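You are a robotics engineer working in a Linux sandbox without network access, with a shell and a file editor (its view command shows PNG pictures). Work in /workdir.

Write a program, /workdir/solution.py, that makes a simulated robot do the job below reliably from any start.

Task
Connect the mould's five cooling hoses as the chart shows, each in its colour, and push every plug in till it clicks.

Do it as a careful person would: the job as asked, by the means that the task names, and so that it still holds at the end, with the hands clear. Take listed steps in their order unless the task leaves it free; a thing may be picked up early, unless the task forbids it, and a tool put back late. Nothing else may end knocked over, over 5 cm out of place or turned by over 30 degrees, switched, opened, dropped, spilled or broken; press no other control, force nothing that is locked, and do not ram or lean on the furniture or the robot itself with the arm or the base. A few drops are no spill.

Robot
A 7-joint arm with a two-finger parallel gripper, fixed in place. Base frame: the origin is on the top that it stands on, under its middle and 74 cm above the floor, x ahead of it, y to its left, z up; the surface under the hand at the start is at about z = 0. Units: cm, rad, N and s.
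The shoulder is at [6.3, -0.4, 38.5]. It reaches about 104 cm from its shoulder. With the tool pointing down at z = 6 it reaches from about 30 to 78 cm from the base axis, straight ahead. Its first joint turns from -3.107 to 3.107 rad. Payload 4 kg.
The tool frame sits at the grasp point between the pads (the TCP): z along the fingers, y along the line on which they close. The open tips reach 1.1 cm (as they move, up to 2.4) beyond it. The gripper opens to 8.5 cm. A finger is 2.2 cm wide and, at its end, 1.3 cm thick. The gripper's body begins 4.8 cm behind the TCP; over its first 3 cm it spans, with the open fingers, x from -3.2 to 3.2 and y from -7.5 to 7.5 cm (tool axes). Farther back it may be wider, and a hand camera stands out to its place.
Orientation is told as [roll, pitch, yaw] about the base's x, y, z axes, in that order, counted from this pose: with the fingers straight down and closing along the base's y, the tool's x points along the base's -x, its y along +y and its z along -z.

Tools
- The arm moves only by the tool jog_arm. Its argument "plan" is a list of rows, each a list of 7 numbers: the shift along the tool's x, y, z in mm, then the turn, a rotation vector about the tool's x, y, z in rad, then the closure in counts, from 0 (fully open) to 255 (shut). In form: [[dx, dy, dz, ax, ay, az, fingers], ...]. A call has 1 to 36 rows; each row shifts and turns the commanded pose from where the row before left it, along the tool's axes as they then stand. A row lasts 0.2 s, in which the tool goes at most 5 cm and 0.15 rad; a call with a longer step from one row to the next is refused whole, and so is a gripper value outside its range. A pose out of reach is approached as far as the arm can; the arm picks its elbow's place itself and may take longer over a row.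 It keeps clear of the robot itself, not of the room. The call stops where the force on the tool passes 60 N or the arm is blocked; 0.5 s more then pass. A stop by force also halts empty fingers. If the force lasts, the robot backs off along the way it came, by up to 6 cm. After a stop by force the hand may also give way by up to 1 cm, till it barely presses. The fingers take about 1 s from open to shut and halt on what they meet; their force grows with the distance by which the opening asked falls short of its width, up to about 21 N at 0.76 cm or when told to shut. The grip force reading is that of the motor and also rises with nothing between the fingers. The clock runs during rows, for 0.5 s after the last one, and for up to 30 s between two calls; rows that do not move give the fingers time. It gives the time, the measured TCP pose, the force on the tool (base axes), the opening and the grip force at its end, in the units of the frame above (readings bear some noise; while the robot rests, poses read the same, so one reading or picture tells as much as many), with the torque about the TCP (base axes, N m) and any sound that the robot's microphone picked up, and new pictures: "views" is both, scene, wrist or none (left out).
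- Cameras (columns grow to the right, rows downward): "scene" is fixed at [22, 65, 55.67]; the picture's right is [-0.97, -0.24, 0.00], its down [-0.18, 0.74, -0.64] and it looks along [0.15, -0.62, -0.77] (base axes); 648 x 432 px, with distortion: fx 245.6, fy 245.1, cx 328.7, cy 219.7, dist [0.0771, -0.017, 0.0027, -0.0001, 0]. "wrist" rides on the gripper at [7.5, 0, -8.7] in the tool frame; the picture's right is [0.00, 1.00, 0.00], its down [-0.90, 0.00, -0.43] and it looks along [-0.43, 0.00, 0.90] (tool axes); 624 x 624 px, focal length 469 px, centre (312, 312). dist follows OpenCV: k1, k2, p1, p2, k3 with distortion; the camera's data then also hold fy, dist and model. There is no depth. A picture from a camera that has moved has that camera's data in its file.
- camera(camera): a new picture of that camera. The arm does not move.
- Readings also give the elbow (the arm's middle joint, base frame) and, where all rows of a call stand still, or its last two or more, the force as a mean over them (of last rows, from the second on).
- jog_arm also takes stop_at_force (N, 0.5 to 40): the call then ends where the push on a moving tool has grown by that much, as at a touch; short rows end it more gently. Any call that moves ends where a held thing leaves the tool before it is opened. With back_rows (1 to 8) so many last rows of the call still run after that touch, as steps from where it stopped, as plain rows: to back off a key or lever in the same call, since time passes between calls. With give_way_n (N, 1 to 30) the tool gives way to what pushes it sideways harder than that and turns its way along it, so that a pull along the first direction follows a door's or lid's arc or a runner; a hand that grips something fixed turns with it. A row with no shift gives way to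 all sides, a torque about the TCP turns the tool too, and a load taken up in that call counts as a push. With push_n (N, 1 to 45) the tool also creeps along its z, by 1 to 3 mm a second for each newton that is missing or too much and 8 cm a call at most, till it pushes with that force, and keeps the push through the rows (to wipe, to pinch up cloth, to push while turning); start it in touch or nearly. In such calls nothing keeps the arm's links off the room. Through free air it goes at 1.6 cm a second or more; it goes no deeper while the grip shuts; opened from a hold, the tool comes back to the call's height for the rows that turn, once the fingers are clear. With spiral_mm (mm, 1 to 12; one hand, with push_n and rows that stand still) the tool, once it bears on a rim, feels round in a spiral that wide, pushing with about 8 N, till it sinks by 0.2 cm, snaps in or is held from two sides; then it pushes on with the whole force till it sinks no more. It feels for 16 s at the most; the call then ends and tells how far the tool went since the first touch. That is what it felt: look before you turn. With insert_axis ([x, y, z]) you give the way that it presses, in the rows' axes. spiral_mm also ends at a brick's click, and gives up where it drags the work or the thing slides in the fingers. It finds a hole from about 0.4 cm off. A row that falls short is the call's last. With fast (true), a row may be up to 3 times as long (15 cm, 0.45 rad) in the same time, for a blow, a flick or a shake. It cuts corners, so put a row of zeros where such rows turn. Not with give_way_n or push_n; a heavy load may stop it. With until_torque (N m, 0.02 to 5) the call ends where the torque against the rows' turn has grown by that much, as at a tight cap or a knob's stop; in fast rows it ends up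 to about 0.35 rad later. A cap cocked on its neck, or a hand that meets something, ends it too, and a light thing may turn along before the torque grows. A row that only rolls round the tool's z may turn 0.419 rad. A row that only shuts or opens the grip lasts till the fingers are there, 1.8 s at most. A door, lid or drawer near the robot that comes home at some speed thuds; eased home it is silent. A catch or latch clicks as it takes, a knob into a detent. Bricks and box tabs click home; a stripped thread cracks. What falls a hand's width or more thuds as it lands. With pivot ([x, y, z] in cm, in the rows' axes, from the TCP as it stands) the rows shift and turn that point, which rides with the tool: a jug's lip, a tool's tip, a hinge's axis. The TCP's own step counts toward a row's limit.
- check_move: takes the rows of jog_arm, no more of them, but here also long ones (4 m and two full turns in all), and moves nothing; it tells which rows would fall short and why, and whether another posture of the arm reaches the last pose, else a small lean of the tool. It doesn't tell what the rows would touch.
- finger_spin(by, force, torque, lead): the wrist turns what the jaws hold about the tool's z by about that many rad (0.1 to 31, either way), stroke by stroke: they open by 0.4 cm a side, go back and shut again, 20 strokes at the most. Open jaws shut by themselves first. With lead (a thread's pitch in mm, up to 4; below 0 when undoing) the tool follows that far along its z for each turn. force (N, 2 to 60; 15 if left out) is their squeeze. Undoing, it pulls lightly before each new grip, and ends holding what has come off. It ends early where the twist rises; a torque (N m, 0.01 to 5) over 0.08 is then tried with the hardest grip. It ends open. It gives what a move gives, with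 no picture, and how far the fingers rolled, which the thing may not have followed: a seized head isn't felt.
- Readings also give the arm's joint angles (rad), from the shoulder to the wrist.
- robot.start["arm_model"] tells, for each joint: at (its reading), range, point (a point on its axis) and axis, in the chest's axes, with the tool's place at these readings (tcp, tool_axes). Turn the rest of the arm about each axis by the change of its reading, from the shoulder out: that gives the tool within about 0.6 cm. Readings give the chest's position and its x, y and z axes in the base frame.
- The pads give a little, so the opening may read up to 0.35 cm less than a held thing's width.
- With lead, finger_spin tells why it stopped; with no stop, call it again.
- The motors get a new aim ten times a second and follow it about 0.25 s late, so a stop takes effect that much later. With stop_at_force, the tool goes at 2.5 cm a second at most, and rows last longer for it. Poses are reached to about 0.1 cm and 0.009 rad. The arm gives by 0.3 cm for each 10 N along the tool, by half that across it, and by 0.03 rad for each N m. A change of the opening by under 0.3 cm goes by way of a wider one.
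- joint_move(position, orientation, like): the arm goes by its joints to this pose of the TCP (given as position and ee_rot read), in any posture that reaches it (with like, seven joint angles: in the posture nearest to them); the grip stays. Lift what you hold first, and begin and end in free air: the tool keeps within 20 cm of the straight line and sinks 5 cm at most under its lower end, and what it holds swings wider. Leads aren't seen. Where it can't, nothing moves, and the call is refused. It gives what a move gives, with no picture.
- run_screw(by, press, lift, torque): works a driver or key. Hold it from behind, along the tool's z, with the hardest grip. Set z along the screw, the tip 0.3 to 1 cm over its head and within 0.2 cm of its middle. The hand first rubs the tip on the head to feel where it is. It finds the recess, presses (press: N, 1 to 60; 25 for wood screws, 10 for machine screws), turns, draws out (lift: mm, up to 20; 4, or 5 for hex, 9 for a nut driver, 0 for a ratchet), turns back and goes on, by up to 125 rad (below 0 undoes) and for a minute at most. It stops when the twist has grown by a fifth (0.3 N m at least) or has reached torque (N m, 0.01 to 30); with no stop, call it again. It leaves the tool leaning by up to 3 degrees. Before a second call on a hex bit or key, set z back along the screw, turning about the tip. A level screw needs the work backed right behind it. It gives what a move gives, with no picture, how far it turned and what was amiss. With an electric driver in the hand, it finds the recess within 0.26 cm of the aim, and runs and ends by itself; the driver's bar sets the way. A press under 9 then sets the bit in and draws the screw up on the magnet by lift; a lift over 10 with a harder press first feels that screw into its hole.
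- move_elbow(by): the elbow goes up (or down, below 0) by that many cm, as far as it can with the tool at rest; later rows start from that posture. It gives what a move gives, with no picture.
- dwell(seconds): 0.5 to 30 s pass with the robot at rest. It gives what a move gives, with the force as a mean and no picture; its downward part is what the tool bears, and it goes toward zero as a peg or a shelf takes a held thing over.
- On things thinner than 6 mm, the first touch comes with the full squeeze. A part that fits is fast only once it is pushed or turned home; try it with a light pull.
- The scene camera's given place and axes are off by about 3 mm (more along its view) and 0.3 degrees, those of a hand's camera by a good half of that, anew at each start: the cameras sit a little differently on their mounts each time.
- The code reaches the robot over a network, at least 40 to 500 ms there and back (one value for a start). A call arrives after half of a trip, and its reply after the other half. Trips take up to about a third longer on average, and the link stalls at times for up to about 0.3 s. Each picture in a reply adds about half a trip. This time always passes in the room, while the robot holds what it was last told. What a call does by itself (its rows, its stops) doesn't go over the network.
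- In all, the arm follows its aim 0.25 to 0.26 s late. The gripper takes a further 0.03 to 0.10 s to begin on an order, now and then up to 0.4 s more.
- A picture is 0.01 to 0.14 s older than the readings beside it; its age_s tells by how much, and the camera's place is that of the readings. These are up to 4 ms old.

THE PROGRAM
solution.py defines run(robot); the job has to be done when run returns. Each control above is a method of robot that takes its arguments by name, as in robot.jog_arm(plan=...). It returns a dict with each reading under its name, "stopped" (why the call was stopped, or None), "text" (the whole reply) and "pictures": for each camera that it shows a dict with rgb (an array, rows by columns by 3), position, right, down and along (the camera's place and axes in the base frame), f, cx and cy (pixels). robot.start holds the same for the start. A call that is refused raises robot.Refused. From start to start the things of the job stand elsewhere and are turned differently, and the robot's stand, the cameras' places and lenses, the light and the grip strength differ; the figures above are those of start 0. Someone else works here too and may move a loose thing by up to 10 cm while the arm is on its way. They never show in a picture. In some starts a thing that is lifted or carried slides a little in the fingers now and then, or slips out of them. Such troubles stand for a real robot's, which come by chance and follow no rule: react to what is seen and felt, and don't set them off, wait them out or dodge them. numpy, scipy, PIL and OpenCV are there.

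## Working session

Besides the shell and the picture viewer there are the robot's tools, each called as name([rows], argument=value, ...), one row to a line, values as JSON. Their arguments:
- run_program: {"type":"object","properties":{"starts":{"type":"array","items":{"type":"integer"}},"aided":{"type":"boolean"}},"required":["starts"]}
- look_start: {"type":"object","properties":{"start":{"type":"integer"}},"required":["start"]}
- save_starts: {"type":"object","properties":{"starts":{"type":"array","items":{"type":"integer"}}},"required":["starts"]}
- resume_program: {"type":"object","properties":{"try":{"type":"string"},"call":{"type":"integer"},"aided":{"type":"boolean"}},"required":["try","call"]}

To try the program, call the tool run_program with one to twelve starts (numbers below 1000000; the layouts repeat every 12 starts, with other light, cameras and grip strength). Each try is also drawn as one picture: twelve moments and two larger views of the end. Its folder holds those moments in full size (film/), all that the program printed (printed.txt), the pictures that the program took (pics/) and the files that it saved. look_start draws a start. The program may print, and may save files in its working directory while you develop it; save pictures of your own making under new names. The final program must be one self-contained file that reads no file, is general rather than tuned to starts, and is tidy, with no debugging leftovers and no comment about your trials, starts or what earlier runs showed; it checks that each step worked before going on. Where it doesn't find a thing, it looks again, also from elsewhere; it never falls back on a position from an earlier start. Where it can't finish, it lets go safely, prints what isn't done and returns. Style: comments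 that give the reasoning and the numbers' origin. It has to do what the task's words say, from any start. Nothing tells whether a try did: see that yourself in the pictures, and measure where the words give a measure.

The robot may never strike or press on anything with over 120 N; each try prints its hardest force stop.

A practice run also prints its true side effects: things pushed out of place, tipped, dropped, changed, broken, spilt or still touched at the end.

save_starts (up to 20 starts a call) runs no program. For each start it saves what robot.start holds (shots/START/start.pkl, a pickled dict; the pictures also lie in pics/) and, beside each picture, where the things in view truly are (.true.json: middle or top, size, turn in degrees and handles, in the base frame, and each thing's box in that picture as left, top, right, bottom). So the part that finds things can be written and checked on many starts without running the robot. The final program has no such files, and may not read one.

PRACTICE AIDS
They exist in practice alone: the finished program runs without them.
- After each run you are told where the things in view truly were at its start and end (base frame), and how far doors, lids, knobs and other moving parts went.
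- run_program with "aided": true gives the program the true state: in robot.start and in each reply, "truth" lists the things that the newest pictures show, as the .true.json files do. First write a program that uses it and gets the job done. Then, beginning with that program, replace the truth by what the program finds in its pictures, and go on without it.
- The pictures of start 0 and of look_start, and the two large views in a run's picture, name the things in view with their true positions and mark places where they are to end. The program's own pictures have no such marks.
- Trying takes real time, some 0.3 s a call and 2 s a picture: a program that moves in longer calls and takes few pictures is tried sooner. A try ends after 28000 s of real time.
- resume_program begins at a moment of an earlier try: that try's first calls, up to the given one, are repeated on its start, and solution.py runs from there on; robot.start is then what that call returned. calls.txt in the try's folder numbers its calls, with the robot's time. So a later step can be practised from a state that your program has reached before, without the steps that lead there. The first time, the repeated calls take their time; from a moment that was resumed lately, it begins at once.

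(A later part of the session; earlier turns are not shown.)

```bash
cd /workdir; cat dev/p7_plan.py
```

```text
# ---------------------------------------------------------------- choosing the next move

DEPTH = PLUG_LENGTH - HEX_END  # of a seated nipple
# A plug to take and the socket for it. risk is the part of the price that moving the hose first could save.
Connect = namedtuple("Connect", "price risk hose end name hold lean")
# A hose to take at one Pose, lift by rise and lay down at another; descent holds the poses
# by which the hand comes down.
Shift = namedtuple("Shift", "price hose hold rise descent drop tether")


def reachable(planner, p, R, price):
    """Postures for poses that the hand can come to along its fingers, their pose's index and price."""
    kin = planner.kin
    q, owner = kin.postures(p, R) if len(p) else (np.zeros((0, 7)), np.zeros(0, int))
    if not len(q):
        return q, owner, price[owner]
    steps, good = kin.slide(q, (p - 7 * R[:, :, 2])[owner], R[owner])
    good &= (kin.room_to_limits(q) > 0.12) & (planner.gaps(steps[:, -1])[0] > 0.8)
    return q[good], owner[good], (price[owner] + kin.strain(q))[good]


def distinct(q, price, count):
    """The indices of the cheapest postures that aren't much alike."""
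    kept = []
    for i in np.argsort(price):
        if len(kept) < count and np.isfinite(price[i]) and all(norm(q[i] - q[k]) > 0.6 for k in kept):
            kept.append(i)
    return kept


def way_in(planner, hold):
    """For Arm.travel: the way to 7 cm short of a hold."""
    return lambda start: planner.route(start, hold.p[None] - 7 * hold.R[:, 2], hold.R[None], near=hold.q)


class Carriage:
    """The ways in which a plug, held so, can be brought upright before its socket.

    legs holds for each way the postures to go through, prices their prices, and falls the
    direction in which the hose will then leave the socket."""

    def __init__(self, station, hose, end, name, held):
        far, mouth, kin = hose.plugs[1 - end], station.sockets[name], station.arm.kin
        # The short hose hangs clear of the bench from its first plug; the long ones drag their tails.
        hangs = not hose.seated and HOSE_LENGTH[hose.colour] < 30
        reach = HOSE_LENGTH[hose.colour] - 3 if hose.seated else np.inf
        self.planner = station.planner(PLUG_GRIP, hose, held, Tether(far.back, reach, 0.1 if hangs else 1.0))
        side = np.radians(np.arange(15, 166, 15))  # where the hand stands; the front is at 90 degrees
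        R = stood_up(held, station.yaw + side + math.pi)
        tip, outward = held.at(PLUG_LENGTH), heading(station.yaw + side)
        if hangs:  # it falls to where its plug last leant: make that in front of the mould, off the hand
            falls = heading(station.yaw + np.radians(np.where(side < 1.5, 128, 52)))
        else:
            falls = unit((far.back - mouth) * [1, 1, 0]) + 0 * outward
        # A hose that leaves on the hand's side comes to lie on the fingers; a whole arch rises above them.
        apart = np.arccos(np.clip(dot(outward, falls), -1, 1))
        price = (0.4 if hose.seated else 1.0) * (2.5 * np.maximum(0, 1.5 - apart) + 6 * np.maximum(0, 0.7 - apart))
        price += 0.8 * np.abs(side - math.pi / 2) + self.tightness(mouth - R @ tip, R)
        clear = np.flatnonzero(np.isfinite(price))
        q, owner, price = reachable(self.planner, (mouth - R @ tip)[clear], R[clear], price[clear])
        owner, legs, good = clear[owner], [], True
        # The plug is measured again 7 cm before the socket, where its hose doesn't hide it.
        stops = [(mouth + 2 * UP + 7 * outward, R)]
        if hangs:
            stops.append((mouth + 8 * UP + 10 * outward, spin(0.55 * np.cross(UP, falls)) @ R))
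        for at, R in stops if len(q) else ():
            steps, reached = kin.slide(q, (at - R @ tip)[owner], R[owner])
            q, good = steps[:, -1], good & reached & (self.planner.gaps(steps)[0].min(1) > 0.3)
            legs.insert(0, q)
        self.legs = np.stack(legs, 1)[good] if legs else np.zeros((0, 1, 7))
        self.prices, self.falls = (price[good], falls[owner[good]]) if legs else (price, falls[:0])

    def tightness(self, p, R):
        """A price for what is near the hand as it pushes the plug in and leaves it."""
        balls, room = np.r_[finger_balls(READY), HAND_BALLS], self.planner.room
        stops = np.stack([p - DEPTH * UP, p + UP, p + UP - 3.5 * R[:, :, 2], p + UP - 7 * R[:, :, 2]], 1)
        centres = place(balls, stops, R[:, None])
        hard = (room.clearance(centres, balls[:, 3]) + 0.6 * (balls[:, 3] < 0.7)).min((1, 2))
        soft = room.hose_gap(centres, balls[:, 3]).min((1, 2))
        return np.where(hard > 0.3, 2 * np.maximum(0, 0.8 - hard) + 0.8 * np.maximum(0, 1 - soft), np.inf)

    def route(self, start):
        return self.planner.plan(start, self.legs[:, 0], self.prices)

    def start(self, q):
        """The lift from the posture in which the plug is taken and the Route from there, or None."""
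        lift = self.planner.way_out(q, 9, UP)
        route = lift and self.route(lift[1])
        return route and (lift[0], route)


class Chooser:
    """Weighs what can be done next. Whatever it gives has a clear way from beginning to end."""

    def __init__(self, station):
        self.station, self.kin = station, station.arm.kin
        self.misses = []  # (what, where) of the holds tried since a plug was last seated
        self.catches = Counter()  # by colour, how often a hose didn't come along

    def missed(self, what, point):
        return sum(norm(point - where) < 2 for kind, where in self.misses if kind == what)

    def choose(self):
        station = self.station
        # A hose that has held back three times is trapped, and isn't forced.
        trapped = [colour for colour in COLOURS if self.catches[colour] >= 3]
        due = [(hose, names) for hose, names in station.due() if hose.colour not in trapped]
        if not due:
            raise Stuck(f"a {trapped[0]} hose is trapped" if trapped else "the next hose isn't to be seen")
        shifts = sum(kind == "shift" for kind, _ in self.misses)
        # A loose hose on the blocks would be caught under the arches.
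        for hose in station.hoses if len(station.home) % 2 == 0 and shifts < 3 else ():
            if not hose.seated and hose.price < SURE + 0.1 and hose.colour not in trapped:
                move = station.astray(hose) and self.shift(hose)
                if move:
                    return move
        best = self.connect(due)
        move = best and shifts < 2 and self.hampered(best.hose) and self.shift(best.hose)
        if move:
            return move
        if best is None or best.risk > 3.5 + 1.5 * shifts:
            hoses = {id(hose): hose for hose, _ in due}.values()
            move = min(filter(None, map(self.shift, hoses)), key=lambda move: move.price, default=None)
            if move and (best is None or move.price + 1 < best.risk):
                return move
        if best is None:
            raise Stuck("no plug can be reached")
        return best

    def hampered(self, hose):
        """Whether a hose had better be laid anew. The tail of a curled one may fall any way, and
        one that lies under another would lift that onto its arch."""
        crossings = self.station.covered(hose)
        if hose.seated:  # no more than 20 cm of a tail can be drawn out
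            return min(crossings, default=0) > HOSE_LENGTH[hose.colour] - 18
        return hose.curled or bool(crossings)

    # Seating a plug.

    def connect(self, due):
        """The cheapest Connect, or None. Ways are worked out only as long as they can still win."""
        plans, best = [], None
        for hose, names in due:
            # The tail of a hose that is begun mustn't be mixed up with a plug of its twin.
            twins = sum(line[0] == hose.colour and not self.station.home.issuperset(line[1:]) for line in CHART) > 1
            if hose.price < (SURE + 0.05 if hose.seated and twins else SURE + 0.2):
                plans += [plan for end in range(hose.seated, 2) if hose.plugs[end].score > 0
                          for plan in self.holds_for(hose, end, names)]
        planner = self.station.planner(READY)
        for least, plan, carriage in sorted(plans, key=lambda entry: entry[0])[:24]:
            if best and least > best.price - 0.5:
                break
            start = carriage.start(plan.hold.q)
            log('  prove', plan.hose.colour, plan.end, plan.name, 'least %.1f risk %.1f' % (least, plan.risk), start and 'total %.1f' % (plan.price + start[1].price))
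            if start and (best is None or plan.price + start[1].price < best.price):
                if way_in(planner, plan.hold)(self.station.arm.q):
                    best = plan._replace(price=plan.price + start[1].price)
        return best

    def holds_for(self, hose, end, names):
        """For good holds on a plug: the least whole price, the Connect without its way, the Carriage."""
        station, plug = self.station, hose.plugs[end]
        p, R, price, lean = plug_holds(station.room(hose, plug.at(2.7)), plug)
        # At the edge of the arm's reach, a socket may be served at one lean alone.
        tried = (np.arange(len(p)) < 24) | (rank_in_cell(np.degrees(lean)[:, None]) < 8)
        p, R, lean = p[tried], R[tried], lean[tried]
        q, owner, price = reachable(station.planner(READY), p, R, price[tried])
        price = price + 3.0 * self.missed("connect", plug.at(2.7)) + 6 * max(0.0, hose.price - 0.35)
        for name in names if len(q) else ():
            extra, least, carriages = self.aftermath(hose, end, name, names), np.full(len(q), np.inf), {}
            for value in np.unique(lean[owner]):
                some = np.flatnonzero(lean[owner] == value)
                carriage = carriages[value] = Carriage(station, hose, end, name, plug.in_tool(p[owner[some[0]]], R[owner[some[0]]]))
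                if len(carriage.legs):
                    least[some] = (0.6 * norm(q[some, None] - carriage.legs[:, 0]) + carriage.prices).min(1)
            for i in distinct(q, price + least, 7):
                k = owner[i]
                plan = Connect(price[i] + extra, price[i] + 0.3 * extra, hose, end, name, Pose(p[k], R[k], q[i]), lean[k])
                yield plan.price + least[i], plan, carriages[lean[k]]

    def prospect(self, room, plug):
        """The price of the best hold that the arm would have on a plug; 6 if it had none."""
        p, R, price, _ = plug_holds(room, plug, LEANS[[0, 3, 5]], ROLLS[:24:2])
        return min([6.0, *reachable(self.station.planner(READY), p[:5], R[:5], price[:5])[2]])

    def aftermath(self, hose, end, name, names):
        """A price for what seating a hose's first plug does to its tail and to other hoses."""
        if hose.seated:
            return 0.0
        station, far, mouth = self.station, hose.plugs[1 - end], self.station.sockets[name]
        price = 4.0 * self.hampered(hose)
        if HOSE_LENGTH[hose.colour] < 30:
            # Its sockets are neighbours: a plug in the nearer stands between the arm and the other.
            return price + 1.5 * any(norm(mouth) < norm(station.sockets[other]) for other in names)
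        # A tail that has to be pushed may buckle and end anywhere; one that is drawn follows.
        way, along = (far.back - mouth) * [1, 1, 0], unit((far.back - hose.plugs[end].back) * [1, 1, 0])
        price += 0.25 * max(0.0, TAIL[hose.colour][0] - way @ along - 3)
        tail = drooping(seated(hose.colour, name, station.sockets), unit(way)).plugs[1]
        over_edge = max(0.0, station.local(tail.at(PLUG_LENGTH))[1] - station.edge - 1)
        return price + 0.6 * self.prospect(station.room(hose), tail) + 0.7 * over_edge

    # Moving a hose so that its plugs lie free.

    def layings(self, hose):
        """(price, turn, Hose) for the best places to lay a hose down, the cheapest first.

        A hose with a seated plug is swung round that plug, a loose one is laid along the bench."""
        station, room, spine = self.station, self.station.room(hose), hose.spine()
        flat = station.tidy(hose)
        if hose.seated:
            pivot = hose.plugs[0].back
            way = unit((spine[round(hose.shown * (len(spine) - 1))] - pivot) * [1, 1, 0])
            shape = hose if flat else drooping(hose.plugs[0], way)
            now = wrap(bearing(way) - station.yaw - math.pi / 2)  # counted from the front
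            motions = [(turn, pivot) for turn in np.radians(np.arange(-78, 79, 6)) - now if abs(turn) > 0.08 or not flat]
        else:
            middle, length = len(spine) // 2, HOSE_LENGTH[hose.colour]
            pivot = spine[middle] * [1, 1, 0]
            way = unit(((spine[-1] - spine[0]) if flat else spine[middle + 1] - spine[middle - 1]) * [1, 1, 0])
            ends = [Plug(hose.colour, pivot + 0.8 * UP + sign * length / 2 * way, sign * way) for sign in (-1, 1)]
            shape = hose if flat else guessed(ends)
            square = wrap(2 * (station.yaw - bearing(way))) / 2
            turns = (0, 0.15, -0.15) if flat else (0, math.pi)
            motions = [(square + turn, station.world((u, v, 0))) for turn in turns
                       for u in (-18, -11, -4) for v in (11, 14, 17, 20, 23)]
        rated = []
        for turn, at in motions:
            new = shape.moved(at - spin(UP * turn) @ pivot, spin(UP * turn))
            v = station.local(new.body()[:, :3])[:, 1]
            price = 0.03 * new.plugs[1].apart(shape.plugs[1]) + max(0.0, v.max() - station.edge + 1)
            if not hose.seated:  # an end may land 7 cm to a side, and nothing would keep it on the bench
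                price += 0.5 * max(0.0, 9 - v.min()) + 0.2 * max(0.0, v.max() - station.edge + 8)
            for plug in new.plugs[hose.seated:] if price < 6 else ():
                # It won't land exactly there, so the places to either side count too.
                for side in (-1.5, 0, 1.5):
                    near = plug.moved(side * square_to(plug.axis)[0], np.eye(3))
                    price += min([6.0, *plug_holds(room, near, LEANS[[0, 3]], ROLLS[:24:3])[2]]) / 5 / (2 - hose.seated)
            rated.append((price, turn, new))
        best = []
        for price, turn, new in sorted(rated, key=lambda entry: entry[0]):
            if len(best) >= 8 and price > best[0][0]:
                break
            price += 0.4 * np.mean([self.prospect(room, plug) for plug in new.plugs[hose.seated:]])
            best = sorted(best + [(price, turn, new)], key=lambda entry: entry[0])
        return best

    def pinches(self, hose, prices):
        """The best holds on a hose, given a price for each point of its spine: poses, prices, points."""
        spine, room = hose.spine(), self.station.room(hose)
        usable = np.arange(6 * hose.seated, round(hose.shown * (len(spine) - 1)) + (1 if hose.shown == 1 else -1))
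        # A thin hose turns to fit the pads, so they may be set askew to keep the hand off a block.
        index, sign, askew = (grid.ravel() for grid in np.meshgrid(usable, (-1, 1), (0, -0.5, 0.5)))
        axes = sign[:, None] * (spin(askew[:, None] * UP) @ hose.tangents()[index, :, None])[..., 0]
        p, R, which, lean, depth = holds(room, spine[index], axes, LEANS[[0, 3, 5]], ROLLS[:24:3], 1.5)
        index = index[which]
        price = crowding(room, p, R) + prices[index] + np.abs(askew[which]) + 0.5 * lean + 2 * self.missed("shift", p)
        # A traced hose may lie 1 cm lower than it seems; the pads should reach past it even so.
        price += 3 * np.maximum(0, 0.25 - depth - np.clip(spine[index, 2] - HOSE_RADIUS, 0, 1) * R[:, 2, 2] / np.cos(lean))
        order = [i for i in np.argsort(price) if price[i] < np.inf][:200]
        return p[order], R[order], price[order], index[order]

    def shift(self, hose):
        """The best Shift for a hose, or None.

        A loose hose that doesn't lie tidily is hauled: taken near one end, drawn up till it hangs
        free, and laid down lengthwise like a rope. Any other is carried much as it lies."""
        station, spine = self.station, hose.spine()
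        room, planner = station.room(hose), station.planner(READY)
        hauled = not hose.seated and not station.tidy(hose)
        along = STRIDE * np.arange(len(spine))
        to_end = np.minimum(along, along[::-1])
        # The farther from the pinch, the more a plug lags behind.
        lag = along[::-1] if hose.seated else 0.6 * (to_end.max() - to_end)
        if hose.shown * (len(spine) - 1) < 6 * hose.seated + 2:
            return None
        # To come out from under another hose, it is taken well away from the crossing.
        crossings, price = station.covered(hose), 0.2 * np.abs(to_end - 7) if hauled else 0.15 * lag
        if crossings and hose.seated:
            price = price + 6 * (along > min(crossings) - 7)
        elif crossings:
            price = price + 3 * ramp(np.abs(along[:, None] - crossings).min(1), 25, 5)
        p, R, price, index = self.pinches(hose, price)
        moves = []
        for worth, turn, new in self.layings(hose)[:6 if hauled else 4] if len(p) else ():
            turns = carrying(hose.tangents()[index], new.tangents()[index]) if hauled else spin(UP * turn)
            p1, R1 = new.spine()[index] + (turns @ (p - spine[index])[..., None])[..., 0], turns @ R
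            p1[:, 2] = np.maximum(p1[:, 2], 1.1 - place(finger_balls(READY), 0 * p1, R1)[..., 2].min(1))
            total = price + np.minimum(crowding(room, p1 + UP, R1), 9) + 1.5 * hauled * norm(turn_between(R, R1))
            best = np.argsort(total)
            best = best[rank_in_cell(2 * index[best, None] > len(spine)) < 24]  # some from each half
            q, owner, total = reachable(planner, p[best], R[best], total[best])
            if not len(q):
                continue
            owner = best[owner]
            steps, good = self.kin.slide(q, p1[owner], R1[owner])
            good &= planner.gaps(steps[:, -1])[0] > 0
            for k in distinct(q, np.where(good, total, np.inf), 12 if hauled else 5):
                i, drop = owner[k], Pose(p1[owner[k]], R1[owner[k]], steps[k, -1])
                # 5 cm clear the other hoses, and more does if a tail droops beyond the pinch.
                # From behind the blocks, a tail has to pass over them.
                droop = 0.6 * min(lag[index[i]], 22 if crossings else 15)
                rise = max(5.0, hose.seated * max(3 + droop, station.astray(hose) * (28 - p[i, 2])))
                tether = Tether(hose.plugs[0].back, along[index[i]] - 4, 1.0) if hose.seated else Tether(p[i], np.inf, 0.0)
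                while rise > 4 and norm(p[i] + rise * UP - tether.point) > tether.reach:
                    rise -= 1
                descent, extra = self.descent(hose, index[i], new, drop) if hauled else ([(drop.p + min(rise, 10) * UP, drop.R)], 0.0)
                move = Shift(worth + 0.3 * total[k] + extra, hose, Pose(p[i], R[i], q[k]), rise, descent, drop, tether)
                if move.price < min([np.inf] + [other.price for other in moves]):
                    if self.way_over(move, q[k]) and way_in(planner, move.hold)(station.arm.q):
                        log('  shift', hose.colour, 'price %.1f %.1f' % (worth, total[k]), 'turn %.0f rise %.0f' % (math.degrees(norm(turn_between(R[i], R1[i]))), rise), station.local(p[i]), '->', station.local(p1[i]), *['haul', index[i], (descent[0][0] - drop.p) @ station.axes, 'extra %.1f tilt %.2f' % (extra, norm(turn_between(descent[0][1], drop.R)))] * hauled)
                        moves.append(move)
                        break
            if moves and not hauled:
                break
        return moves[-1] if moves else None

    def descent(self, hose, i, new, drop):
        """A Shift's descent for a hose that is hauled by its spine's point i, and a price for it."""
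        spine, forth = hose.spine(), new.tangents()[i] * (-1 if 2 * i > len(hose.spine()) else 1)
        to_tip = STRIDE * np.where(np.arange(len(spine)) < i, i, len(spine) - 1 - i) + 3  # on each point's side
        # Held level, the long side hangs 10 cm out, and its tip 5 cm short of its length down.
        # Tilted up, it arches farther out, which spares the arm's reach; so does going less high.
        tilt, lower = (grid.ravel() for grid in np.meshgrid([0.0, 0.35, 0.7], np.arange(0, 24, 4)))
        out, hang = 10 + 8 * tilt, to_tip.max() - 5 - 8 * tilt
        p = drop.p + np.maximum(0, to_tip.max() - out)[:, None] * forth
        R = spin(tilt[:, None] * np.cross(forth, UP)) @ drop.R
        # What lies on or behind the blocks must be drawn over them, or over the arch that it rests on.
        hurdle = np.maximum(spine[:, 2], 10 * (self.station.local(spine)[:, 1] < 3))
        taut = np.sqrt(np.maximum(0, (to_tip + 2) ** 2 - norm((spine - p[:, None])[..., :2]) ** 2))
        height = np.maximum(hang + 3, ((hurdle + taut - drop.p[2]) * (hurdle > 5)).max(1)) - lower
        price = np.where(self.kin.slide(drop.q, p + height[:, None] * UP, R)[1], 0.1 * lower + 0.5 * tilt, np.inf)
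        k = price.argmin()
        return [(p[k] + height[k] * UP, R[k]), (p[k] + min(height[k], hang[k]) * UP, R[k]), (drop.p + 6 * UP, drop.R)], price[k]

    def way_over(self, move, q):
        """A Shift's Planner, its lift from the posture q and, for Arm.travel, its way on; or None."""
        planner, (p, R) = self.station.planner(HOSE_GRIP, move.hose, tether=move.tether), move.descent[0]

        def find(start):
            return planner.route(start, p[None], R[None], near=move.drop.q)

        lift = planner.way_out(q, move.rise, UP)
        return lift and find(lift[1]) and (planner, lift[0], find)
```

```bash
cd /workdir; cat dev/p8_job.py
```

```text
# ---------------------------------------------------------------- the work

class Job:
    PATIENCE = 9  # moves in a row that seat no plug
    ON_SLEEVE = (1.25, 1.66)  # a held sleeve reads 1.4 to 1.55 cm; more is the hex or a plug gripped askew

    def __init__(self, robot):
        self.arm = Arm(robot)
        self.station = Station(self.arm)
        self.chooser = Chooser(self.station)
        self.taken = None  # for what is in the fingers: the Pose at which it was taken, and its Planner

    def work(self):
        arm, station = self.arm, self.station
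        arm.line(arm.p + 8 * UP, step=4)
        views = station.find()
        most = idle = troubles = vain = 0
        while idle < self.PATIENCE:
            move = None
            try:
                station.survey(views, widely=troubles > 1)
                if len(station.home) == 2 * len(CHART):
                    return
                move = self.chooser.choose()
                (self.connect if isinstance(move, Connect) else self.shift)(move)
                troubles = vain = 0
            except (Stuck, arm.robot.Refused) as trouble:
                troubles, vain = troubles + 1, 0 if move else vain + 1
                if vain >= 3:  # three looks in a row have shown nothing to try
                    raise
                if isinstance(trouble, Caught):
                    self.chooser.catches[move.hose.colour] += 1
                print(f"Looking again: {trouble}.")
                log('TROUBLE', trouble); log_scene(self)
                self.let_go()
            idle, most = (0 if len(station.home) > most else idle + 1), max(most, len(station.home))
            views = None
        raise Stuck("the work doesn't get on")

    def grip(self, p, R, slack, openings):
        """Come in along the fingers to within slack of a pose, shut them, and check what they hold."""
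        arm = self.arm
        arm.line(p - 3 * R[:, 2], R, stop_at_force=12)
        if not arm.stopped:
            arm.line(p, R, step=0.35, rest=1, stop_at_force=8)
        if not arm.stopped and norm(p - arm.p) > 0.07:
            arm.nudge(p - arm.p, stop_at_force=8)
        log('  at grip', arm.R.T @ (arm.p - p), arm.stopped)
        if norm(p - arm.p) > slack:
            raise Stuck("something is in the fingers' way")
        arm.fingers(0)
        log('  opening', arm.opening)
        if not openings[0] < arm.opening < openings[1]:
            raise Stuck("the fingers didn't close on what they were to take")

    def shift(self, move):
        """Take a hose and lay it down elsewhere."""
        arm = self.arm
        log('SHIFT', move.hose.colour)
        self.chooser.misses.append(("shift", move.hold.p))
        arm.fingers(READY)
        arm.travel(way_in(self.station.planner(READY), move.hold))
        self.grip(move.hold.p, move.hold.R, 1.2, (0.5, 1.9))  # the hose reads 0.65 cm, a hex 1.8
        way = self.chooser.way_over(move, arm.q)
        if not way:
            raise NoWay("there is no clear way for the hose")
        self.carry(move.hose, *way, by_feel=len(move.descent) > 1)
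        for pose in move.descent[1:]:
            log_scene(self)
            arm.draw(*pose)
        arm.line(move.drop.p, move.drop.R, step=1.0, stop_at_force=6)
        self.release()
        self.rise()

    def carry(self, hose, planner, lift, find, by_feel=False):
        """Lift what the fingers hold and take it along a Route; always by feel if it was caught before."""
        arm = self.arm
        self.taken = (Pose(arm.p, arm.R, arm.q), planner)
        arm.draw(arm.p + lift)
        return arm.travel(find, by_feel or self.chooser.catches[hose.colour] > 0)

    def release(self):
        """Open a little, so as to catch nothing beside the fingers, and draw them back."""
        arm = self.arm
        self.taken = None
        arm.fingers(READY + 0.5)
        arm.line(arm.p - 7 * arm.R[:, 2])

    def connect(self, move):
        """Take a plug, carry it to its socket and seat it."""
        arm, station, (_, _, hose, end, name, _, _) = self.arm, self.station, move
        log('CONNECT', hose.colour, end, name, 'price %.1f risk %.1f lean %.0f' % (move.price, move.risk, math.degrees(move.lean)))
        self.chooser.misses.append(("connect", hose.plugs[end].at(2.7)))
        held = self.take(move)
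        carriage = Carriage(station, hose, end, name, held)
        start = carriage.start(arm.q)
        if not start:
            raise NoWay(f"there is no clear way to socket {name}")
        way = self.carry(hose, carriage.planner, start[0], carriage.route).index
        for posture in carriage.legs[way, 1:]:
            arm.read(arm.robot.dwell(seconds=2.0))  # the hanging hose swings to its side
            arm.follow(np.linspace(arm.q, posture, 5))
        outward, fall = -unit(arm.R[:, 2] * [1, 1, 0]), carriage.falls[way]
        log('  side %.0f fall %.0f' % tuple(np.degrees(wrap(bearing(np.array([outward, fall])) - station.yaw))))
        self.seat(self.check_held(held), held, name)
        log_scene(self)
        station.home.add(name)
        self.chooser.misses.clear()
        self.chooser.catches[hose.colour] = min(1, self.chooser.catches[hose.colour])
        plug = seated(hose.colour, name, station.sockets)
        station.hoses.remove(hose)
        station.hoses.append(guessed([hose.plugs[0], plug]) if hose.seated else drooping(plug, fall))
        self.release()
        # The hose may lie on the hand, which therefore leaves level, and to the side away from it.
        aside = (outward * (fall @ outward) - fall) / max(0.3, norm(np.cross(fall, outward)))
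        self.withdraw(10, outward + 0.2 * UP + 0.9 * aside)
        self.rise()
        log_scene(self)

    def rise(self):
        """Take the hand up from among the hoses, by feel. If it is held back it has one on it,
        and goes down again to draw out to the front or to a side first."""
        arm, (along, front, _) = self.arm, self.station.axes.T
        for way in (front, front - 2 * along, front + 2 * along, None):
            low = arm.p
            self.withdraw(22, UP + 0.4 * front, stop_at_force=6)
            log('  leave', self.station.local(low), self.station.local(arm.p), bool(arm.stopped))
            if "force" not in (arm.stopped or ""):
                return
            log('HELD BACK'); log_scene(self)
            arm.line(low)
            if way is not None:
                self.withdraw(12, way, stop_at_force=12)
        raise Stuck("a hose lies on the hand")

    def withdraw(self, length, liked, **options):
        way = self.station.planner(self.arm.opening).way_out(self.arm.q, length, liked)
        if way:
            self.arm.line(self.arm.p + way[0], **options)

    def take(self, move):
        """Measure a plug from two places near it, grip it, and give its pose in the tool's frame."""
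        arm, station, (p, R, q), plug = self.arm, self.station, move.hold, move.hose.plugs[move.end]
        roll, back = (grid.ravel() for grid in np.meshgrid([0.45, -0.45, 0.28, -0.28], [9.0, 14.0]))
        rolled = spin(roll[:, None] * plug.axis)
        aside = plug.back + rolled @ (p - plug.back) - back[:, None] * (rolled @ R[:, 2])
        planner, views = station.planner(READY), []
        arm.fingers(READY)
        with contextlib.suppress(NoWay):  # one picture will do, if less well
            arm.travel(lambda start: planner.route(start, aside, rolled @ R, 0.1 * back - 3 * np.abs(roll), q))
            views.append(station.picture())
        arm.travel(way_in(planner, move.hold))
        views.append(station.picture())
        seen = fit_plug(views, plug, FINE)
        log_plug(self, 'close', seen, plug, views)
        if seen.score < 0.4 or seen.apart(plug) > 1.8:
            raise Stuck("the plug isn't where it was")
        # Measured from so near, the plug's place needs less to spare than when the hold was chosen.
        ps, Rs, price, _ = plug_holds(station.room(move.hose, plug.at(2.7)), seen, [move.lean], grace=0.12)
        if not len(ps) or norm(turn_between(R, Rs)).min() > 0.5:
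            raise Stuck("the plug lies too tight")
        best = (price + 8 * norm(turn_between(R, Rs))).argmin()
        self.grip(ps[best], Rs[best], 0.6, self.ON_SLEEVE)
        return centred(seen.in_tool(arm.p, arm.R))

    def check_held(self, held):
        """The held plug as it sits now: it may have slid."""
        arm = self.arm
        view = self.station.picture(fingers_hide=False)
        seen = fit_held(view, held.moved(arm.p, arm.R), arm.R)
        log_plug(self, 'held', seen, held.moved(arm.p, arm.R), [view])
        if arm.opening < 1.1 or seen.score < 0.3:
            raise Stuck("the plug has slipped out of the fingers")
        seen = seen.in_tool(arm.p, arm.R)
        # Farther off, the pads would bear on the sleeve's taper or with their edge, and let it pivot.
        if norm(seen.at(2.2) - held.at(2.2)) > 0.65:
            raise Stuck("the plug has slid in the fingers")
        return seen

    def seat(self, seen, proper, name):
        """Push the held plug into its socket till it clicks, and try it.

        seen is the plug as the last picture shows it in the fingers, proper as they took it."""
        arm, mouth, held = self.arm, self.station.sockets[name], centred(seen)
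        inward = unit(arm.R[:, 2] * [1, 1, 0])
        R = stood_up(held, bearing(inward[None]))[0]

        def tip():
            return arm.p + arm.R @ held.at(PLUG_LENGTH) - mouth

        def push(length, force):
            arm.line(arm.p - length * UP, step=0.1, stop_at_force=force)
            log('  push', force, tip(), arm.heard, bool(arm.stopped))
            return "snap" in arm.heard

        arm.line(mouth + 1.5 * UP - R @ held.at(PLUG_LENGTH), R, step=1.5)
        # The picture and the grip tell the tip's place about equally well, and least well along
        # the fingers. Each poke goes where the bore most likely is, given those that missed.
        spots = np.stack(np.meshgrid(*[np.linspace(-0.8, 0.8, 33)] * 2), -1).reshape(-1, 2)
        odds = (1 + norm(spots / [0.3, 0.15]) ** 2) ** -2
        middle = R @ (held.at(PLUG_LENGTH) - (seen.at(PLUG_LENGTH) + proper.at(PLUG_LENGTH)) / 2)
        spots = middle * [1, 1, 0] + spots @ np.array([inward, np.cross(UP, inward)])

        def drawn_in(at):  # the socket's lead-in takes a tip that is 0.2 cm off
            return ramp(norm((spots - at[..., None, :])[..., :2]), 0.26, 0.14)

        catchment = drawn_in(spots)
        for _ in range(14):
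            aim = spots[(catchment @ odds).argmax()] + 0.4 * UP
            if tip()[2] < 0.2:
                arm.line(arm.p + (0.4 - tip()[2]) * UP, R, step=0.6)
            arm.line(arm.p + aim - tip(), R, step=0.6)
            arm.nudge((aim - tip()) * [1, 1, 0])
            clicked = push(1.5, 9)
            if clicked or tip()[2] < -0.45:
                break
            odds *= 1 - 0.95 * drawn_in(tip())
        else:
            raise Stuck(f"the plug didn't find socket {name}")
        # The catch takes at 13 to 17 N. More is no use once the fingers have slid down the plug.
        clicked = clicked or push(2.4, 20) or (tip()[2] > -DEPTH - 0.8 and push(2.4, 32))
        if not clicked:
            # It jams if it sits askew in the fingers. The socket holds it upright while they take it anew.
            depth, held, R = min(-tip()[2], 1.0), proper, stood_up(proper, bearing(inward[None]))[0]
            arm.fingers(READY)
            arm.line(mouth - depth * UP - R @ held.at(PLUG_LENGTH), R, step=0.3, rest=1, stop_at_force=8)
            arm.fingers(0)
            log('  regrip', arm.opening)
            if not (self.ON_SLEEVE[0] < arm.opening < self.ON_SLEEVE[1] and (push(2.4, 20) or push(2.4, 32))):
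                raise Stuck(f"the plug didn't click in socket {name}")
        # A locked plug holds the hand back; a loose one comes out with under 2 N.
        # The first 1.5 cm may go into easing the push.
        arm.line(arm.p + 3 * UP, step=0.1, stop_at_force=5)
        log('  pull', tip(), arm.heard, arm.stopped)
        if not arm.stopped or arm.opening < 1.1:
            raise Stuck(f"the plug isn't locked in socket {name}")
        push(1.5, 10)  # back through the catch's play

    def let_go(self):
        """Lay what is held back where it was taken, open the fingers and take the hand away."""
        arm = self.arm
        if self.taken and arm.opening > 0.4:
            (p, R, q), planner = self.taken
            with contextlib.suppress(Stuck):
                if any(norm(arm.p - at) < 5 for at in self.station.sockets.values()):
                    arm.line(arm.p + 3 * UP, step=0.3, stop_at_force=8)  # out of the socket first
                    if arm.stopped:
                        raise Stuck("the plug is held fast")
                if norm(arm.p - p) > 10:
                    arm.travel(lambda start: planner.route(start, p[None] + 8 * UP, R[None], near=q))
                arm.line(p + 0.3 * UP, R, step=1.0, stop_at_force=6)
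        self.taken = None
        if arm.closure == 255:
            arm.fingers(READY + 0.5)
        if arm.p[2] < 28:
            self.withdraw(8, -arm.R[:, 2], stop_at_force=15)
        if arm.p[2] < 28:
            with contextlib.suppress(Stuck):
                self.rise()


def run(robot):
    job = Job(robot)
    try:
        job.work()
    except (Stuck, robot.Refused) as trouble:
        print(f"Giving up: {trouble}.")
        log('GIVING UP', trouble)
        job.let_go()
    for colour, *names in CHART:
        if not job.station.home.issuperset(names):
            print(f"Not done: the {colour} hose from {names[0]} to {names[1]}.")
    log('END', sorted(job.station.home), 'cpu %.0f' % time.process_time())
```

```bash
cd /workdir; sed -n 55,85p dev/p2_arm.py; ls runs | tail -50; ls runs/036* | head -30; cat dev/exp.py; cat dev/x1.py
```

```text
        of these ways stay in reach."""
        q = np.broadcast_to(q, (len(p), 7))
        p0, R0 = self.forward(q)[:2]
        turn, steps, good = turn_between(R0, R), [], True
        for t in (1 / 3, 2 / 3, 1.0):
            q, reached = self.solve(p0 + t * (p - p0), spin(t * turn) @ R0, q, 6)
            good = good & reached & (self.room_to_limits(q) > 0.08) & (q[:, 3] > 0.2)
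            steps.append(q)
        return np.stack(steps, 1), good

    def postures(self, p, R):
        """Elbow-up postures for a stack of poses, and the pose that each one is for."""
        swivels = np.array([0.0, -0.6, 0.6])
        owner = np.repeat(np.arange(len(p)), len(swivels))
        p, R, swivel = p[owner], R[owner], np.tile(swivels, len(p))
        wrist = p - 31 * R[:, :, 2] - self.points[1]  # the wrist is 31 cm behind the TCP
        q = np.tile([0.0, 0.7, 0.0, 1.4, 0.0, 1.0, 0.0], (len(p), 1))
        q[:, 0], q[:, 2] = bearing(wrist) + 0.5 * swivel, swivel
        q[:, 6] = -bearing(np.einsum("nij,ni->nj", self.forward(q)[1], R[:, :, 0]))
        q, reached = self.solve(p, R, q, 22, swivel=0.0)
        flipped = q * [1, 1, 1, 1, 1, -1, 1] + [0, 0, 0, 0, math.pi, 0, math.pi]
        q, owner, reached = wrap(np.r_[q, flipped]), np.r_[owner, owner], np.r_[reached, reached]
        good = reached & (self.room_to_limits(q) > 0.05) & (q[:, 3] > 0.25)
        return q[good], owner[good]


def tip_reach(opening):
    """How far the fingertips stand beyond the TCP: they swing on 5.75 cm links."""
    return math.sqrt(5.75 ** 2 - (opening / 2 - 0.57) ** 2) - 3.32


031_start41
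031_start42
031_start43
031_start44
031_start45
031_start46
031_start47
032_start47
033_start0
033_start1
033_start10
033_start2
033_start4
033_start8
034_start11
034_start14
034_start17
034_start2
034_start23
034_start26
034_start29
034_start35
034_start38
034_start41
034_start47
034_start5
035_start48
035_start49
035_start50
035_start51
035_start52
035_start53
035_start54
035_start55
035_start56
035_start57
035_start58
035_start59
036_start60
036_start61
036_start62
036_start63
036_start64
036_start65
036_start66
036_start67
036_start68
036_start69
036_start70
036_start71
runs/036_start60:
calls.txt
close01.pkl
close03.pkl
close05.pkl
close07.pkl
close09.pkl
close11.pkl
close13.pkl
close15.pkl
close17.pkl
close19.pkl
film
film.png
held02.pkl
held04.pkl
held06.pkl
held08.pkl
held10.pkl
held12.pkl
held14.pkl
held16.pkl
held18.pkl
held20.pkl
log.txt
pics
printed.txt
scene01.jpg
scene02.jpg
scene03.jpg
# exp.py run start survey file : builds ../solution.py = program + embedded station state + experiment (must define go(job))
import sys, pickle, base64, glob
run, n, k, f = int(sys.argv[1]), int(sys.argv[2]), int(sys.argv[3]), sys.argv[4]
import os, numpy as np
d = pickle.load(open('/workdir/runs/%03d_start%d/survey%02d.pkl' % (run, n, k), 'rb'))
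s = pickle.load(open(f'/workdir/shots/{n if os.path.exists(f"/workdir/shots/{n}") else n % 12}/start.pkl', 'rb'))
s = {a: b for a, b in s.items() if a != 'pictures'} | {'pictures': {'wrist': {a: b for a, b in s['pictures']['wrist'].items() if a != 'rgb'}}}
def plain(x):
    if isinstance(x, np.ndarray): return x.tolist()
    if isinstance(x, np.generic): return x.item()
    if isinstance(x, dict): return {a: plain(b) for a, b in x.items()}
    if isinstance(x, (list, tuple)): return [plain(b) for b in x]
    return x
src = ''.join(open(x).read() for x in ['p1_geom.py', 'dbg.py'] + sorted(glob.glob('p[2-9]*.py')))
src += f'''
STATE = {plain({a: b for a, b in d.items() if a not in ('eyes', 'ages', 'blocks')})!r}
START = {plain(s)!r}
def run(robot):
    class R:
        start = START
        def __getattr__(s, a): return getattr(robot, a)
    job = Job(R()); st = job.station; d = STATE
    job.arm.closure = 0
    job.arm.read(robot.dwell(seconds=0.5))
    S = {{k: np.array(v) for k, v in d['sockets'].items()}}; o, ax, yaw = d['frame']; m = np.mean([S[x] for x in 'ABCD'], 0); e = S['A'] - S['C'] + S['B'] - S['D']
    st.furnish(np.r_[o[:2], yaw], np.r_[m[:2], math.atan2(e[1], e[0])]); st.sockets = S; st.mount.error = np.array(d['error'])
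    st.hoses = [Hose(np.array(h[0]), [Plug(**p) for p in h[1]], *h[2:]) for h in d['hoses']]
    st.home = set(d['home']); st.edge = d['edge']
    go(job)
''' + open(f).read()
open('/workdir/solution.py', 'w').write(src)
def run(robot):
    job = Job(robot); arm, st = job.arm, job.station
    arm.line(arm.p + 8 * UP, step=4); st.survey(st.find())
    move = job.chooser.choose()
    if not isinstance(move, Connect): job.shift(move); st.survey(); move = job.chooser.choose()
    def leave(length, liked):
        outward = -unit(arm.R[:, 2] * [1, 1, 0]); side = np.cross(UP, outward)
        liked = liked - 2 * side * (liked @ side)   # the wrong way
        arm.line(arm.p + st.planner(arm.opening).way_out(arm.q, length, liked)[0]); log_scene(job)
        for k in range(4):
            way = st.planner(arm.opening).way_out(arm.q, 8, UP + 0.4 * outward)
            arm.line(arm.p + way[0], step=1.0, stop_at_force=4)
            log('rise', k, way[0] @ st.axes, st.local(arm.p), arm.stopped, arm.heard); log_scene(job)
            if arm.stopped: break
    job.withdraw = leave
    job.connect(move)
    st.survey()
```

```bash
cd /workdir; ls runs/036_start69 runs/036_start69/pics | head -150; cat runs/036_start69/printed.txt; cat runs/036_start69/log.txt | cut -c1-200 | tail -70
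```

```text
runs/036_start69:
calls.txt
close01.pkl
close03.pkl
close05.pkl
close07.pkl
close09.pkl
close11.pkl
close13.pkl
close15.pkl
close17.pkl
film
film.png
held02.pkl
held04.pkl
held06.pkl
held08.pkl
held10.pkl
held12.pkl
held14.pkl
held16.pkl
held18.pkl
log.txt
pics
printed.txt
scene01.jpg
scene02.jpg
scene03.jpg
scene04.jpg
scene05.jpg
scene06.jpg
scene07.jpg
scene08.jpg
scene09.jpg
scene10.jpg
scene11.jpg
scene12.jpg
scene13.jpg
scene14.jpg
scene15.jpg
scene16.jpg
scene17.jpg
scene18.jpg
scene19.jpg
scene20.jpg
scene21.jpg
scene22.jpg
scene23.jpg
scene24.jpg
solution.py
survey01.jpg
survey01.pkl
survey02.jpg
survey02.pkl
survey03.jpg
survey03.pkl
survey04.jpg
survey04.pkl
survey05.jpg
survey05.pkl
survey06.jpg
survey06.pkl
survey07.jpg
survey07.pkl
survey08.jpg
survey08.pkl
survey09.jpg
survey09.pkl
survey10.jpg
survey10.pkl
survey11.jpg
survey11.pkl
survey12.jpg
survey12.pkl
survey13.jpg
survey13.pkl
survey14.jpg
survey14.pkl
survey15.jpg
survey15.pkl
survey16.jpg
survey16.pkl
survey17.jpg
survey17.pkl
survey18.jpg
survey18.pkl
survey19.jpg
survey19.pkl
survey20.jpg
survey20.pkl
survey21.jpg
survey21.pkl
survey22.jpg
survey22.pkl
survey23.jpg
survey23.pkl
survey24.jpg
survey24.pkl
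survey25.jpg
survey25.pkl
survey26.jpg
survey26.pkl
survey27.jpg
survey27.pkl
survey28.jpg
survey28.pkl
survey29.jpg
survey29.pkl

runs/036_start69/pics:
000_scene.json
000_scene.png
000_wrist.json
000_wrist.png
007_wrist.json
007_wrist.png
011_wrist.json
011_wrist.png
015_wrist.json
015_wrist.png
018_wrist.json
018_wrist.png
020_wrist.json
020_wrist.png
027_wrist.json
027_wrist.png
036_wrist.json
036_wrist.png
047_wrist.json
047_wrist.png
049_wrist.json
049_wrist.png
064_wrist.json
064_wrist.png
074_scene.json
074_scene.png
080_scene.json
080_scene.png
084_wrist.json
084_wrist.png
089_wrist.json
089_wrist.png
093_wrist.json
093_wrist.png
097_wrist.json
097_wrist.png
103_wrist.json
103_wrist.png
108_wrist.json
108_wrist.png
Looking again: the hose is caught.
Looking again: the hose is caught.
Looking again: the arm stopped: stopped in row 3: the arm was blocked.
Looking again: the hose is caught.
Looking again: a black hose is trapped.
Looking again: a black hose is trapped.
Giving up: a black hose is trapped.
Not done: the black hose from 4 to 1.
    blue 0.28 B 3 top 27
    blue 0.22 A 6 top 29
    black 0.56 shown 0.82 1 [15  5  1] 0.68 top 17
  shift black price 0.0 3.5 turn 3 rise 4 [10.29  3.15 16.66] -> [ 7.53  5.62 20.65]
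SHIFT black
  at grip [-0.01  0.04 -0.02] None
  opening 0.6
TROUBLE the hose is caught
  scene 22 t 1263
  leave [ 8.55  9.02 22.16] [ 6.18 17.85 42.3 ] False
survey 21 7 views t 1312 cpu 146
    red 0.26 5 D top 32
    red 0.19 2 C top 27
    blue 0.27 B 3 top 27
    blue 0.22 6 A top 29
    black 0.80 shown 0.06 1 [ -4 -13  14] 0.00 top 23
survey 22 9 views t 1329 cpu 150
    red 0.26 5 D top 32
    red 0.17 C 2 top 28
    blue 0.24 3 B top 28
    blue 0.23 6 A top 29
    black 0.55 1 [15  5  1] 0.69 top 17
survey 23 11 views t 1341 cpu 154
    red 0.26 5 D top 32
    red 0.18 2 C top 28
    blue 0.24 3 B top 28
    blue 0.23 6 A top 29
    black 0.71 1 [15  5  1] 0.69 top 18
TROUBLE a black hose is trapped
  scene 23 t 1341
survey 24 7 views t 1382 cpu 160
    red 0.18 5 D top 32
    red 0.16 2 C top 28
    blue 0.25 3 B top 28
    blue 0.20 6 A top 29
    black 0.47 1 [15  5  1] 0.63 top 16
survey 25 9 views t 1404 cpu 167
    red 0.18 5 D top 32
    red 0.17 2 C top 28
    blue 0.25 3 B top 28
    blue 0.20 6 A top 29
    black 0.48 1 [15  5  1] 0.60 top 17
survey 26 11 views t 1418 cpu 177
    red 0.18 5 D top 32
    red 0.16 2 C top 28
    blue 0.25 3 B top 28
    blue 0.20 6 A top 29
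    black 0.51 shown 0.82 1 [15  5  1] 0.62 top 17
TROUBLE a black hose is trapped
  scene 24 t 1418
survey 27 7 views t 1464 cpu 186
    red 0.20 D 5 top 32
    red 0.19 C 2 top 28
    blue 0.24 3 B top 28
    blue 0.21 6 A top 29
    black 0.53 shown 0.82 1 [15  5  1] 0.63 top 17
survey 28 9 views t 1491 cpu 195
    red 0.20 D 5 top 32
    red 0.19 C 2 top 28
    blue 0.24 3 B top 28
    blue 0.21 6 A top 29
    black 0.49 shown 0.82 1 [15  5  1] 0.62 top 17
survey 29 11 views t 1505 cpu 205
    red 0.20 D 5 top 32
    red 0.19 C 2 top 28
    blue 0.24 3 B top 28
    blue 0.21 6 A top 29
    black 0.52 shown 0.82 1 [15  5  1] 0.63 top 17
GIVING UP a black hose is trapped
END ['1', '2', '3', '5', '6', 'A', 'B', 'C', 'D'] cpu 206
```

look_start(start=9)

```text
time: 0.0
position: [35.27, -38.08, 35.2]
ee_rot: [0.0, 0.0, 0.0]
wrist_force: [-1.1, -0.3, 0.5]
ft_torque: [-0.03, -0.01, -0.01]
opening: 8.51
grip_force: 0.1
joint angles: [-0.874, 0.449, 0.066, 1.454, -0.031, 1.239, -2.196]
elbow: [17.29, -14.37, 76.31]
chest position: [0.0, 0.01, 38.48]
chest axes: [[1.0, 0.0, 0.0], [0.0, 1.0, 0.0], [0.0, 0.0, 1.0]]
pictures: runs/037_start9/pics/000_scene.png, runs/037_start9/pics/000_wrist.png
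```

View /workdir/runs/037_start9/pics/000_scene.png

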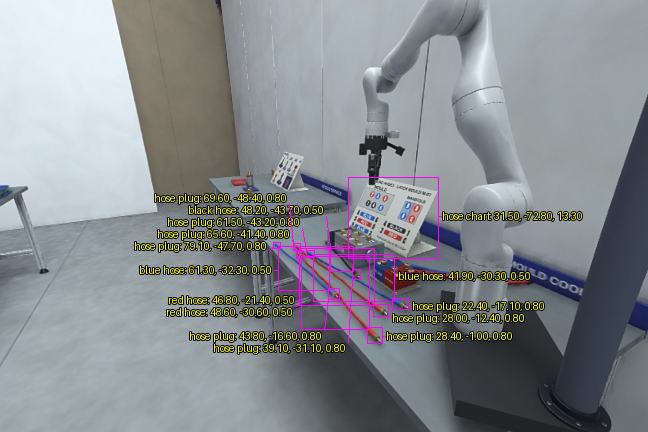

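View /workdir/runs/036_start69/survey01.jpg

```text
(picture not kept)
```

View /workdir/runs/036_start69/survey29.jpg

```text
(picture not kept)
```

```bash
cd /workdir; ls -d runs/01[6-9]* runs/02[0-8]*; for d in runs/01[7-9]* runs/02[0-8]*; do echo "== $d"; tail -n 14 $d/log.txt 2>/dev/null | cut -c1-170; done | head -190
```

```text
runs/016_start9
runs/017_start21
runs/018_start21
runs/019_start21
runs/020_start21
runs/021_start21
runs/022_start21
runs/023_start21
runs/024_start21
runs/025_start21
runs/026_start21
runs/027_start21
runs/028_start21
== runs/017_start21
== runs/018_start21
  at grip [ 0.01 -0.03  0.05] None
  opening 0.65
== runs/019_start21
  at grip [-0.02  0.   -0.05] None
  opening 0.66
STOPPED stopped in row 2: the arm was blocked; the commanded pose is now the measured one at 111.7
STOPPED stopped in row 2: the arm was blocked; the commanded pose is now the measured one at 129.3
STOPPED stopped in row 2: the arm was blocked; the commanded pose is now the measured one at 147.0
STOPPED stopped in row 2: the arm was blocked; the commanded pose is now the measured one at 183.0
STOPPED stopped in row 2: the arm was blocked; the commanded pose is now the measured one at 194.3
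STOPPED stopped in row 2: the arm was blocked; the commanded pose is now the measured one at 205.5
STOPPED stopped in row 2: the arm was blocked; the commanded pose is now the measured one at 216.8
HEARD thud at 237.2
== runs/020_start21
  at grip [ 0.02 -0.04  0.01] None
  opening 0.62
== runs/021_start21
  at grip [-0.1   0.    0.05] None
  opening 0.65
STOPPED the force on the tool passed its limit at 60 N (the readings are from after the stop); the commanded pose is now the measured one at 69.7
STOPPED stopped in row 15: the arm was blocked; the commanded pose is now the measured one at 84.9
STOPPED stopped in row 10: the arm was blocked; the commanded pose is now the measured one at 88.4
STOPPED stopped in row 9: the arm was blocked (hand on something outside); the commanded pose is now the measured one at 91.9
== runs/022_start21
survey 1 4 views t 180 cpu 9
    red 0.38 shown 0.97 [11 21  1] 0.89 [-44  23   1] 0.00 top 1
    red 0.15 [-36  15   1] 0.89 [18 19  1] 0.87 top 1
    blue 0.15 shown 0.96 [-37   8   1] 0.90 [ 9 17  1] 0.83 top 1
    blue 0.19 [25 26  1] 0.77 [-22  23   1] 0.85 top 1
    black 0.34 [15  5  1] 0.67 [ 6 30  1] 0.66 top 2
  at grip [0.03 0.04 0.01] None
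  opening 0.7
== runs/023_start21
survey 1 4 views t 180 cpu 9
    red 0.14 [-36  15   1] 0.90 [18 19  1] 0.89 top 1
    red 0.39 shown 0.97 [11 21  1] 0.85 [-44  23   1] 0.00 top 1
    blue 0.18 [-22  23   1] 0.85 [25 26  1] 0.79 top 1
    blue 0.15 [ 9 17  1] 0.82 [-37   8   1] 0.90 top 1
    black 0.35 shown 0.88 [ 6 30  2] 0.64 [15  5  1] 0.66 top 2
  at grip [-0.04  0.04 -0.01] None
  opening 0.63
STOPPED stopped in row 26: the arm was blocked; the commanded pose is now the measured one at 226.9
STOPPED stopped in row 25: the arm was blocked; the commanded pose is now the measured one at 234.7
STOPPED stopped in row 25: the arm was blocked; the commanded pose is now the measured one at 242.7
STOPPED stopped in row 25: the arm was blocked; the commanded pose is now the measured one at 250.5
== runs/024_start21
survey 1 4 views t 180 cpu 8
    red 0.40 shown 0.97 [11 21  1] 0.89 [-44  23   2] 0.00 top 1
    red 0.13 [18 19  1] 0.87 [-36  15   1] 0.92 top 1
    blue 0.15 [ 9 17  1] 0.83 [-37   8   1] 0.89 top 1
    blue 0.18 [25 26  1] 0.78 [-22  23   1] 0.86 top 1
    black 0.31 [15  5  1] 0.67 [ 6 30  1] 0.65 top 2
== runs/025_start21
survey 1 4 views t 180 cpu 8
    red 0.14 [18 19  1] 0.89 [-36  15   1] 0.89 top 1
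    red 0.38 shown 0.97 [11 21  1] 0.86 [-44  23   1] 0.00 top 1
    blue 0.18 [-22  23   1] 0.85 [25 26  1] 0.77 top 1
    blue 0.16 [ 9 17  1] 0.83 [-37   8   1] 0.89 top 1
    black 0.35 [15  5  1] 0.64 [ 6 30  2] 0.63 top 3
  at grip [-0.05 -0.04 -0.01] None
  opening 0.01
== runs/026_start21
survey 1 4 views t 180 cpu 8
    red 0.13 [-36  15   1] 0.92 [18 19  1] 0.89 top 1
    red 0.39 shown 0.97 [11 21  1] 0.86 [-44  23   1] 0.00 top 1
    blue 0.19 [-22  23   1] 0.86 [25 26  1] 0.78 top 1
    blue 0.15 [ 9 17  1] 0.84 [-37   8   1] 0.90 top 1
    black 0.35 [15  5  1] 0.66 [ 6 30  1] 0.65 top 2
  at grip [-0.04  0.01 -0.08] None
  opening 0.67
STOPPED stopped in row 1: the arm was blocked; the commanded pose is now the measured one at 239.1
STOPPED stopped in row 25: the arm was blocked; the commanded pose is now the measured one at 247.0
STOPPED stopped in row 25: the arm was blocked; the commanded pose is now the measured one at 255.2
STOPPED stopped in row 25: the arm was blocked; the commanded pose is now the measured one at 263.4
== runs/027_start21
survey 1 4 views t 180 cpu 6
    red 0.13 [18 19  1] 0.90 [-36  15   1] 0.90 top 1
    red 0.39 shown 0.97 [11 21  1] 0.86 [-44  23   0] 0.00 top 1
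    blue 0.19 [-22  23   1] 0.87 [25 26  1] 0.78 top 1
    blue 0.14 [ 9 17  1] 0.83 [-37   8   1] 0.90 top 1
    black 0.34 [15  5  1] 0.66 [ 6 30  1] 0.65 top 2
  at grip [-0.01  0.05 -0.06] None
  opening 0.63
STOPPED stopped in row 13: the arm was blocked; the commanded pose is now the measured one at 223.8
STOPPED stopped in row 25: the arm was blocked (hand on something outside); the commanded pose is now the measured one at 229.9
STOPPED stopped in row 24: the arm was blocked; the commanded pose is now the measured one at 235.3
== runs/028_start21
STOPPED stopped in row 8: the arm was blocked; the commanded pose is now the measured one at 248.0
STOPPED stopped in row 9: the arm was blocked; the commanded pose is now the measured one at 254.7
STOPPED stopped in row 8: the arm was blocked; the commanded pose is now the measured one at 268.6
STOPPED stopped in row 9: the arm was blocked; the commanded pose is now the measured one at 275.5
STOPPED stopped in row 8: the arm was blocked; the commanded pose is now the measured one at 289.1
STOPPED stopped in row 9: the arm was blocked; the commanded pose is now the measured one at 295.9
STOPPED stopped in row 8: the arm was blocked; the commanded pose is now the measured one at 310.2
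STOPPED stopped in row 9: the arm was blocked; the commanded pose is now the measured one at 317.0
STOPPED stopped in row 8: the arm was blocked; the commanded pose is now the measured one at 330.6
STOPPED stopped in row 9: the arm was blocked; the commanded pose is now the measured one at 337.5
STOPPED stopped in row 8: the arm was blocked; the commanded pose is now the measured one at 351.9
STOPPED stopped in row 9: the arm was blocked; the commanded pose is now the measured one at 358.6
STOPPED stopped in row 8: the arm was blocked; the commanded pose is now the measured one at 372.2
STOPPED stopped in row 9: the arm was blocked; the commanded pose is now the measured one at 378.9
```

```bash
cd /workdir; ls runs/036_start69/pics/*wrist.png | tail -6; cat dev/crop.py; python3 - <<'E'
import cv2,glob,numpy as np
f=sorted(glob.glob('/workdir/runs/036_start69/pics/*wrist.png'),key=lambda s:int(s.split('/')[-1].split('_')[0]))[-4:]
boxes=[(260,240,440,420),(240,170,420,350),(220,210,400,390),(230,200,410,380)]
o=[]
for p,b in zip(f,boxes):
    im=cv2.imread(p)[b[1]:b[3],b[0]:b[2]]
    im=(255*(im/255.)**0.6).astype(np.uint8)
    o.append(cv2.resize(im,None,fx=3,fy=3,interpolation=cv2.INTER_CUBIC))
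cv2.imwrite('/workdir/v/a.png',np.vstack([np.hstack(o[:2]),np.hstack(o[2:])]))
E
```

```text
runs/036_start69/pics/728_wrist.png
runs/036_start69/pics/731_wrist.png
runs/036_start69/pics/735_wrist.png
runs/036_start69/pics/739_wrist.png
runs/036_start69/pics/741_wrist.png
runs/036_start69/pics/744_wrist.png
import sys,cv2,numpy as np
# crop.py out run start x0 y0 x1 y1 cols scale n n n
out,run,st=sys.argv[1:4]; x0,y0,x1,y1,cols=map(int,sys.argv[4:9]); k=float(sys.argv[9]); ims=[]
for n in sys.argv[10:]:
    im=cv2.imread('/workdir/runs/%03d_start%s/scene%02d.jpg'%(int(run),st,int(n)))[y0:y1,x0:x1]; im=cv2.resize(im,None,fx=k,fy=k,interpolation=cv2.INTER_CUBIC)
    cv2.putText(im,n,(4,18),0,0.7,(0,255,255),2); ims.append(im)
while len(ims)%cols: ims.append(np.zeros_like(ims[0]))
cv2.imwrite('/workdir/v/'+out,np.vstack([np.hstack(ims[i:i+cols]) for i in range(0,len(ims),cols)]))
```

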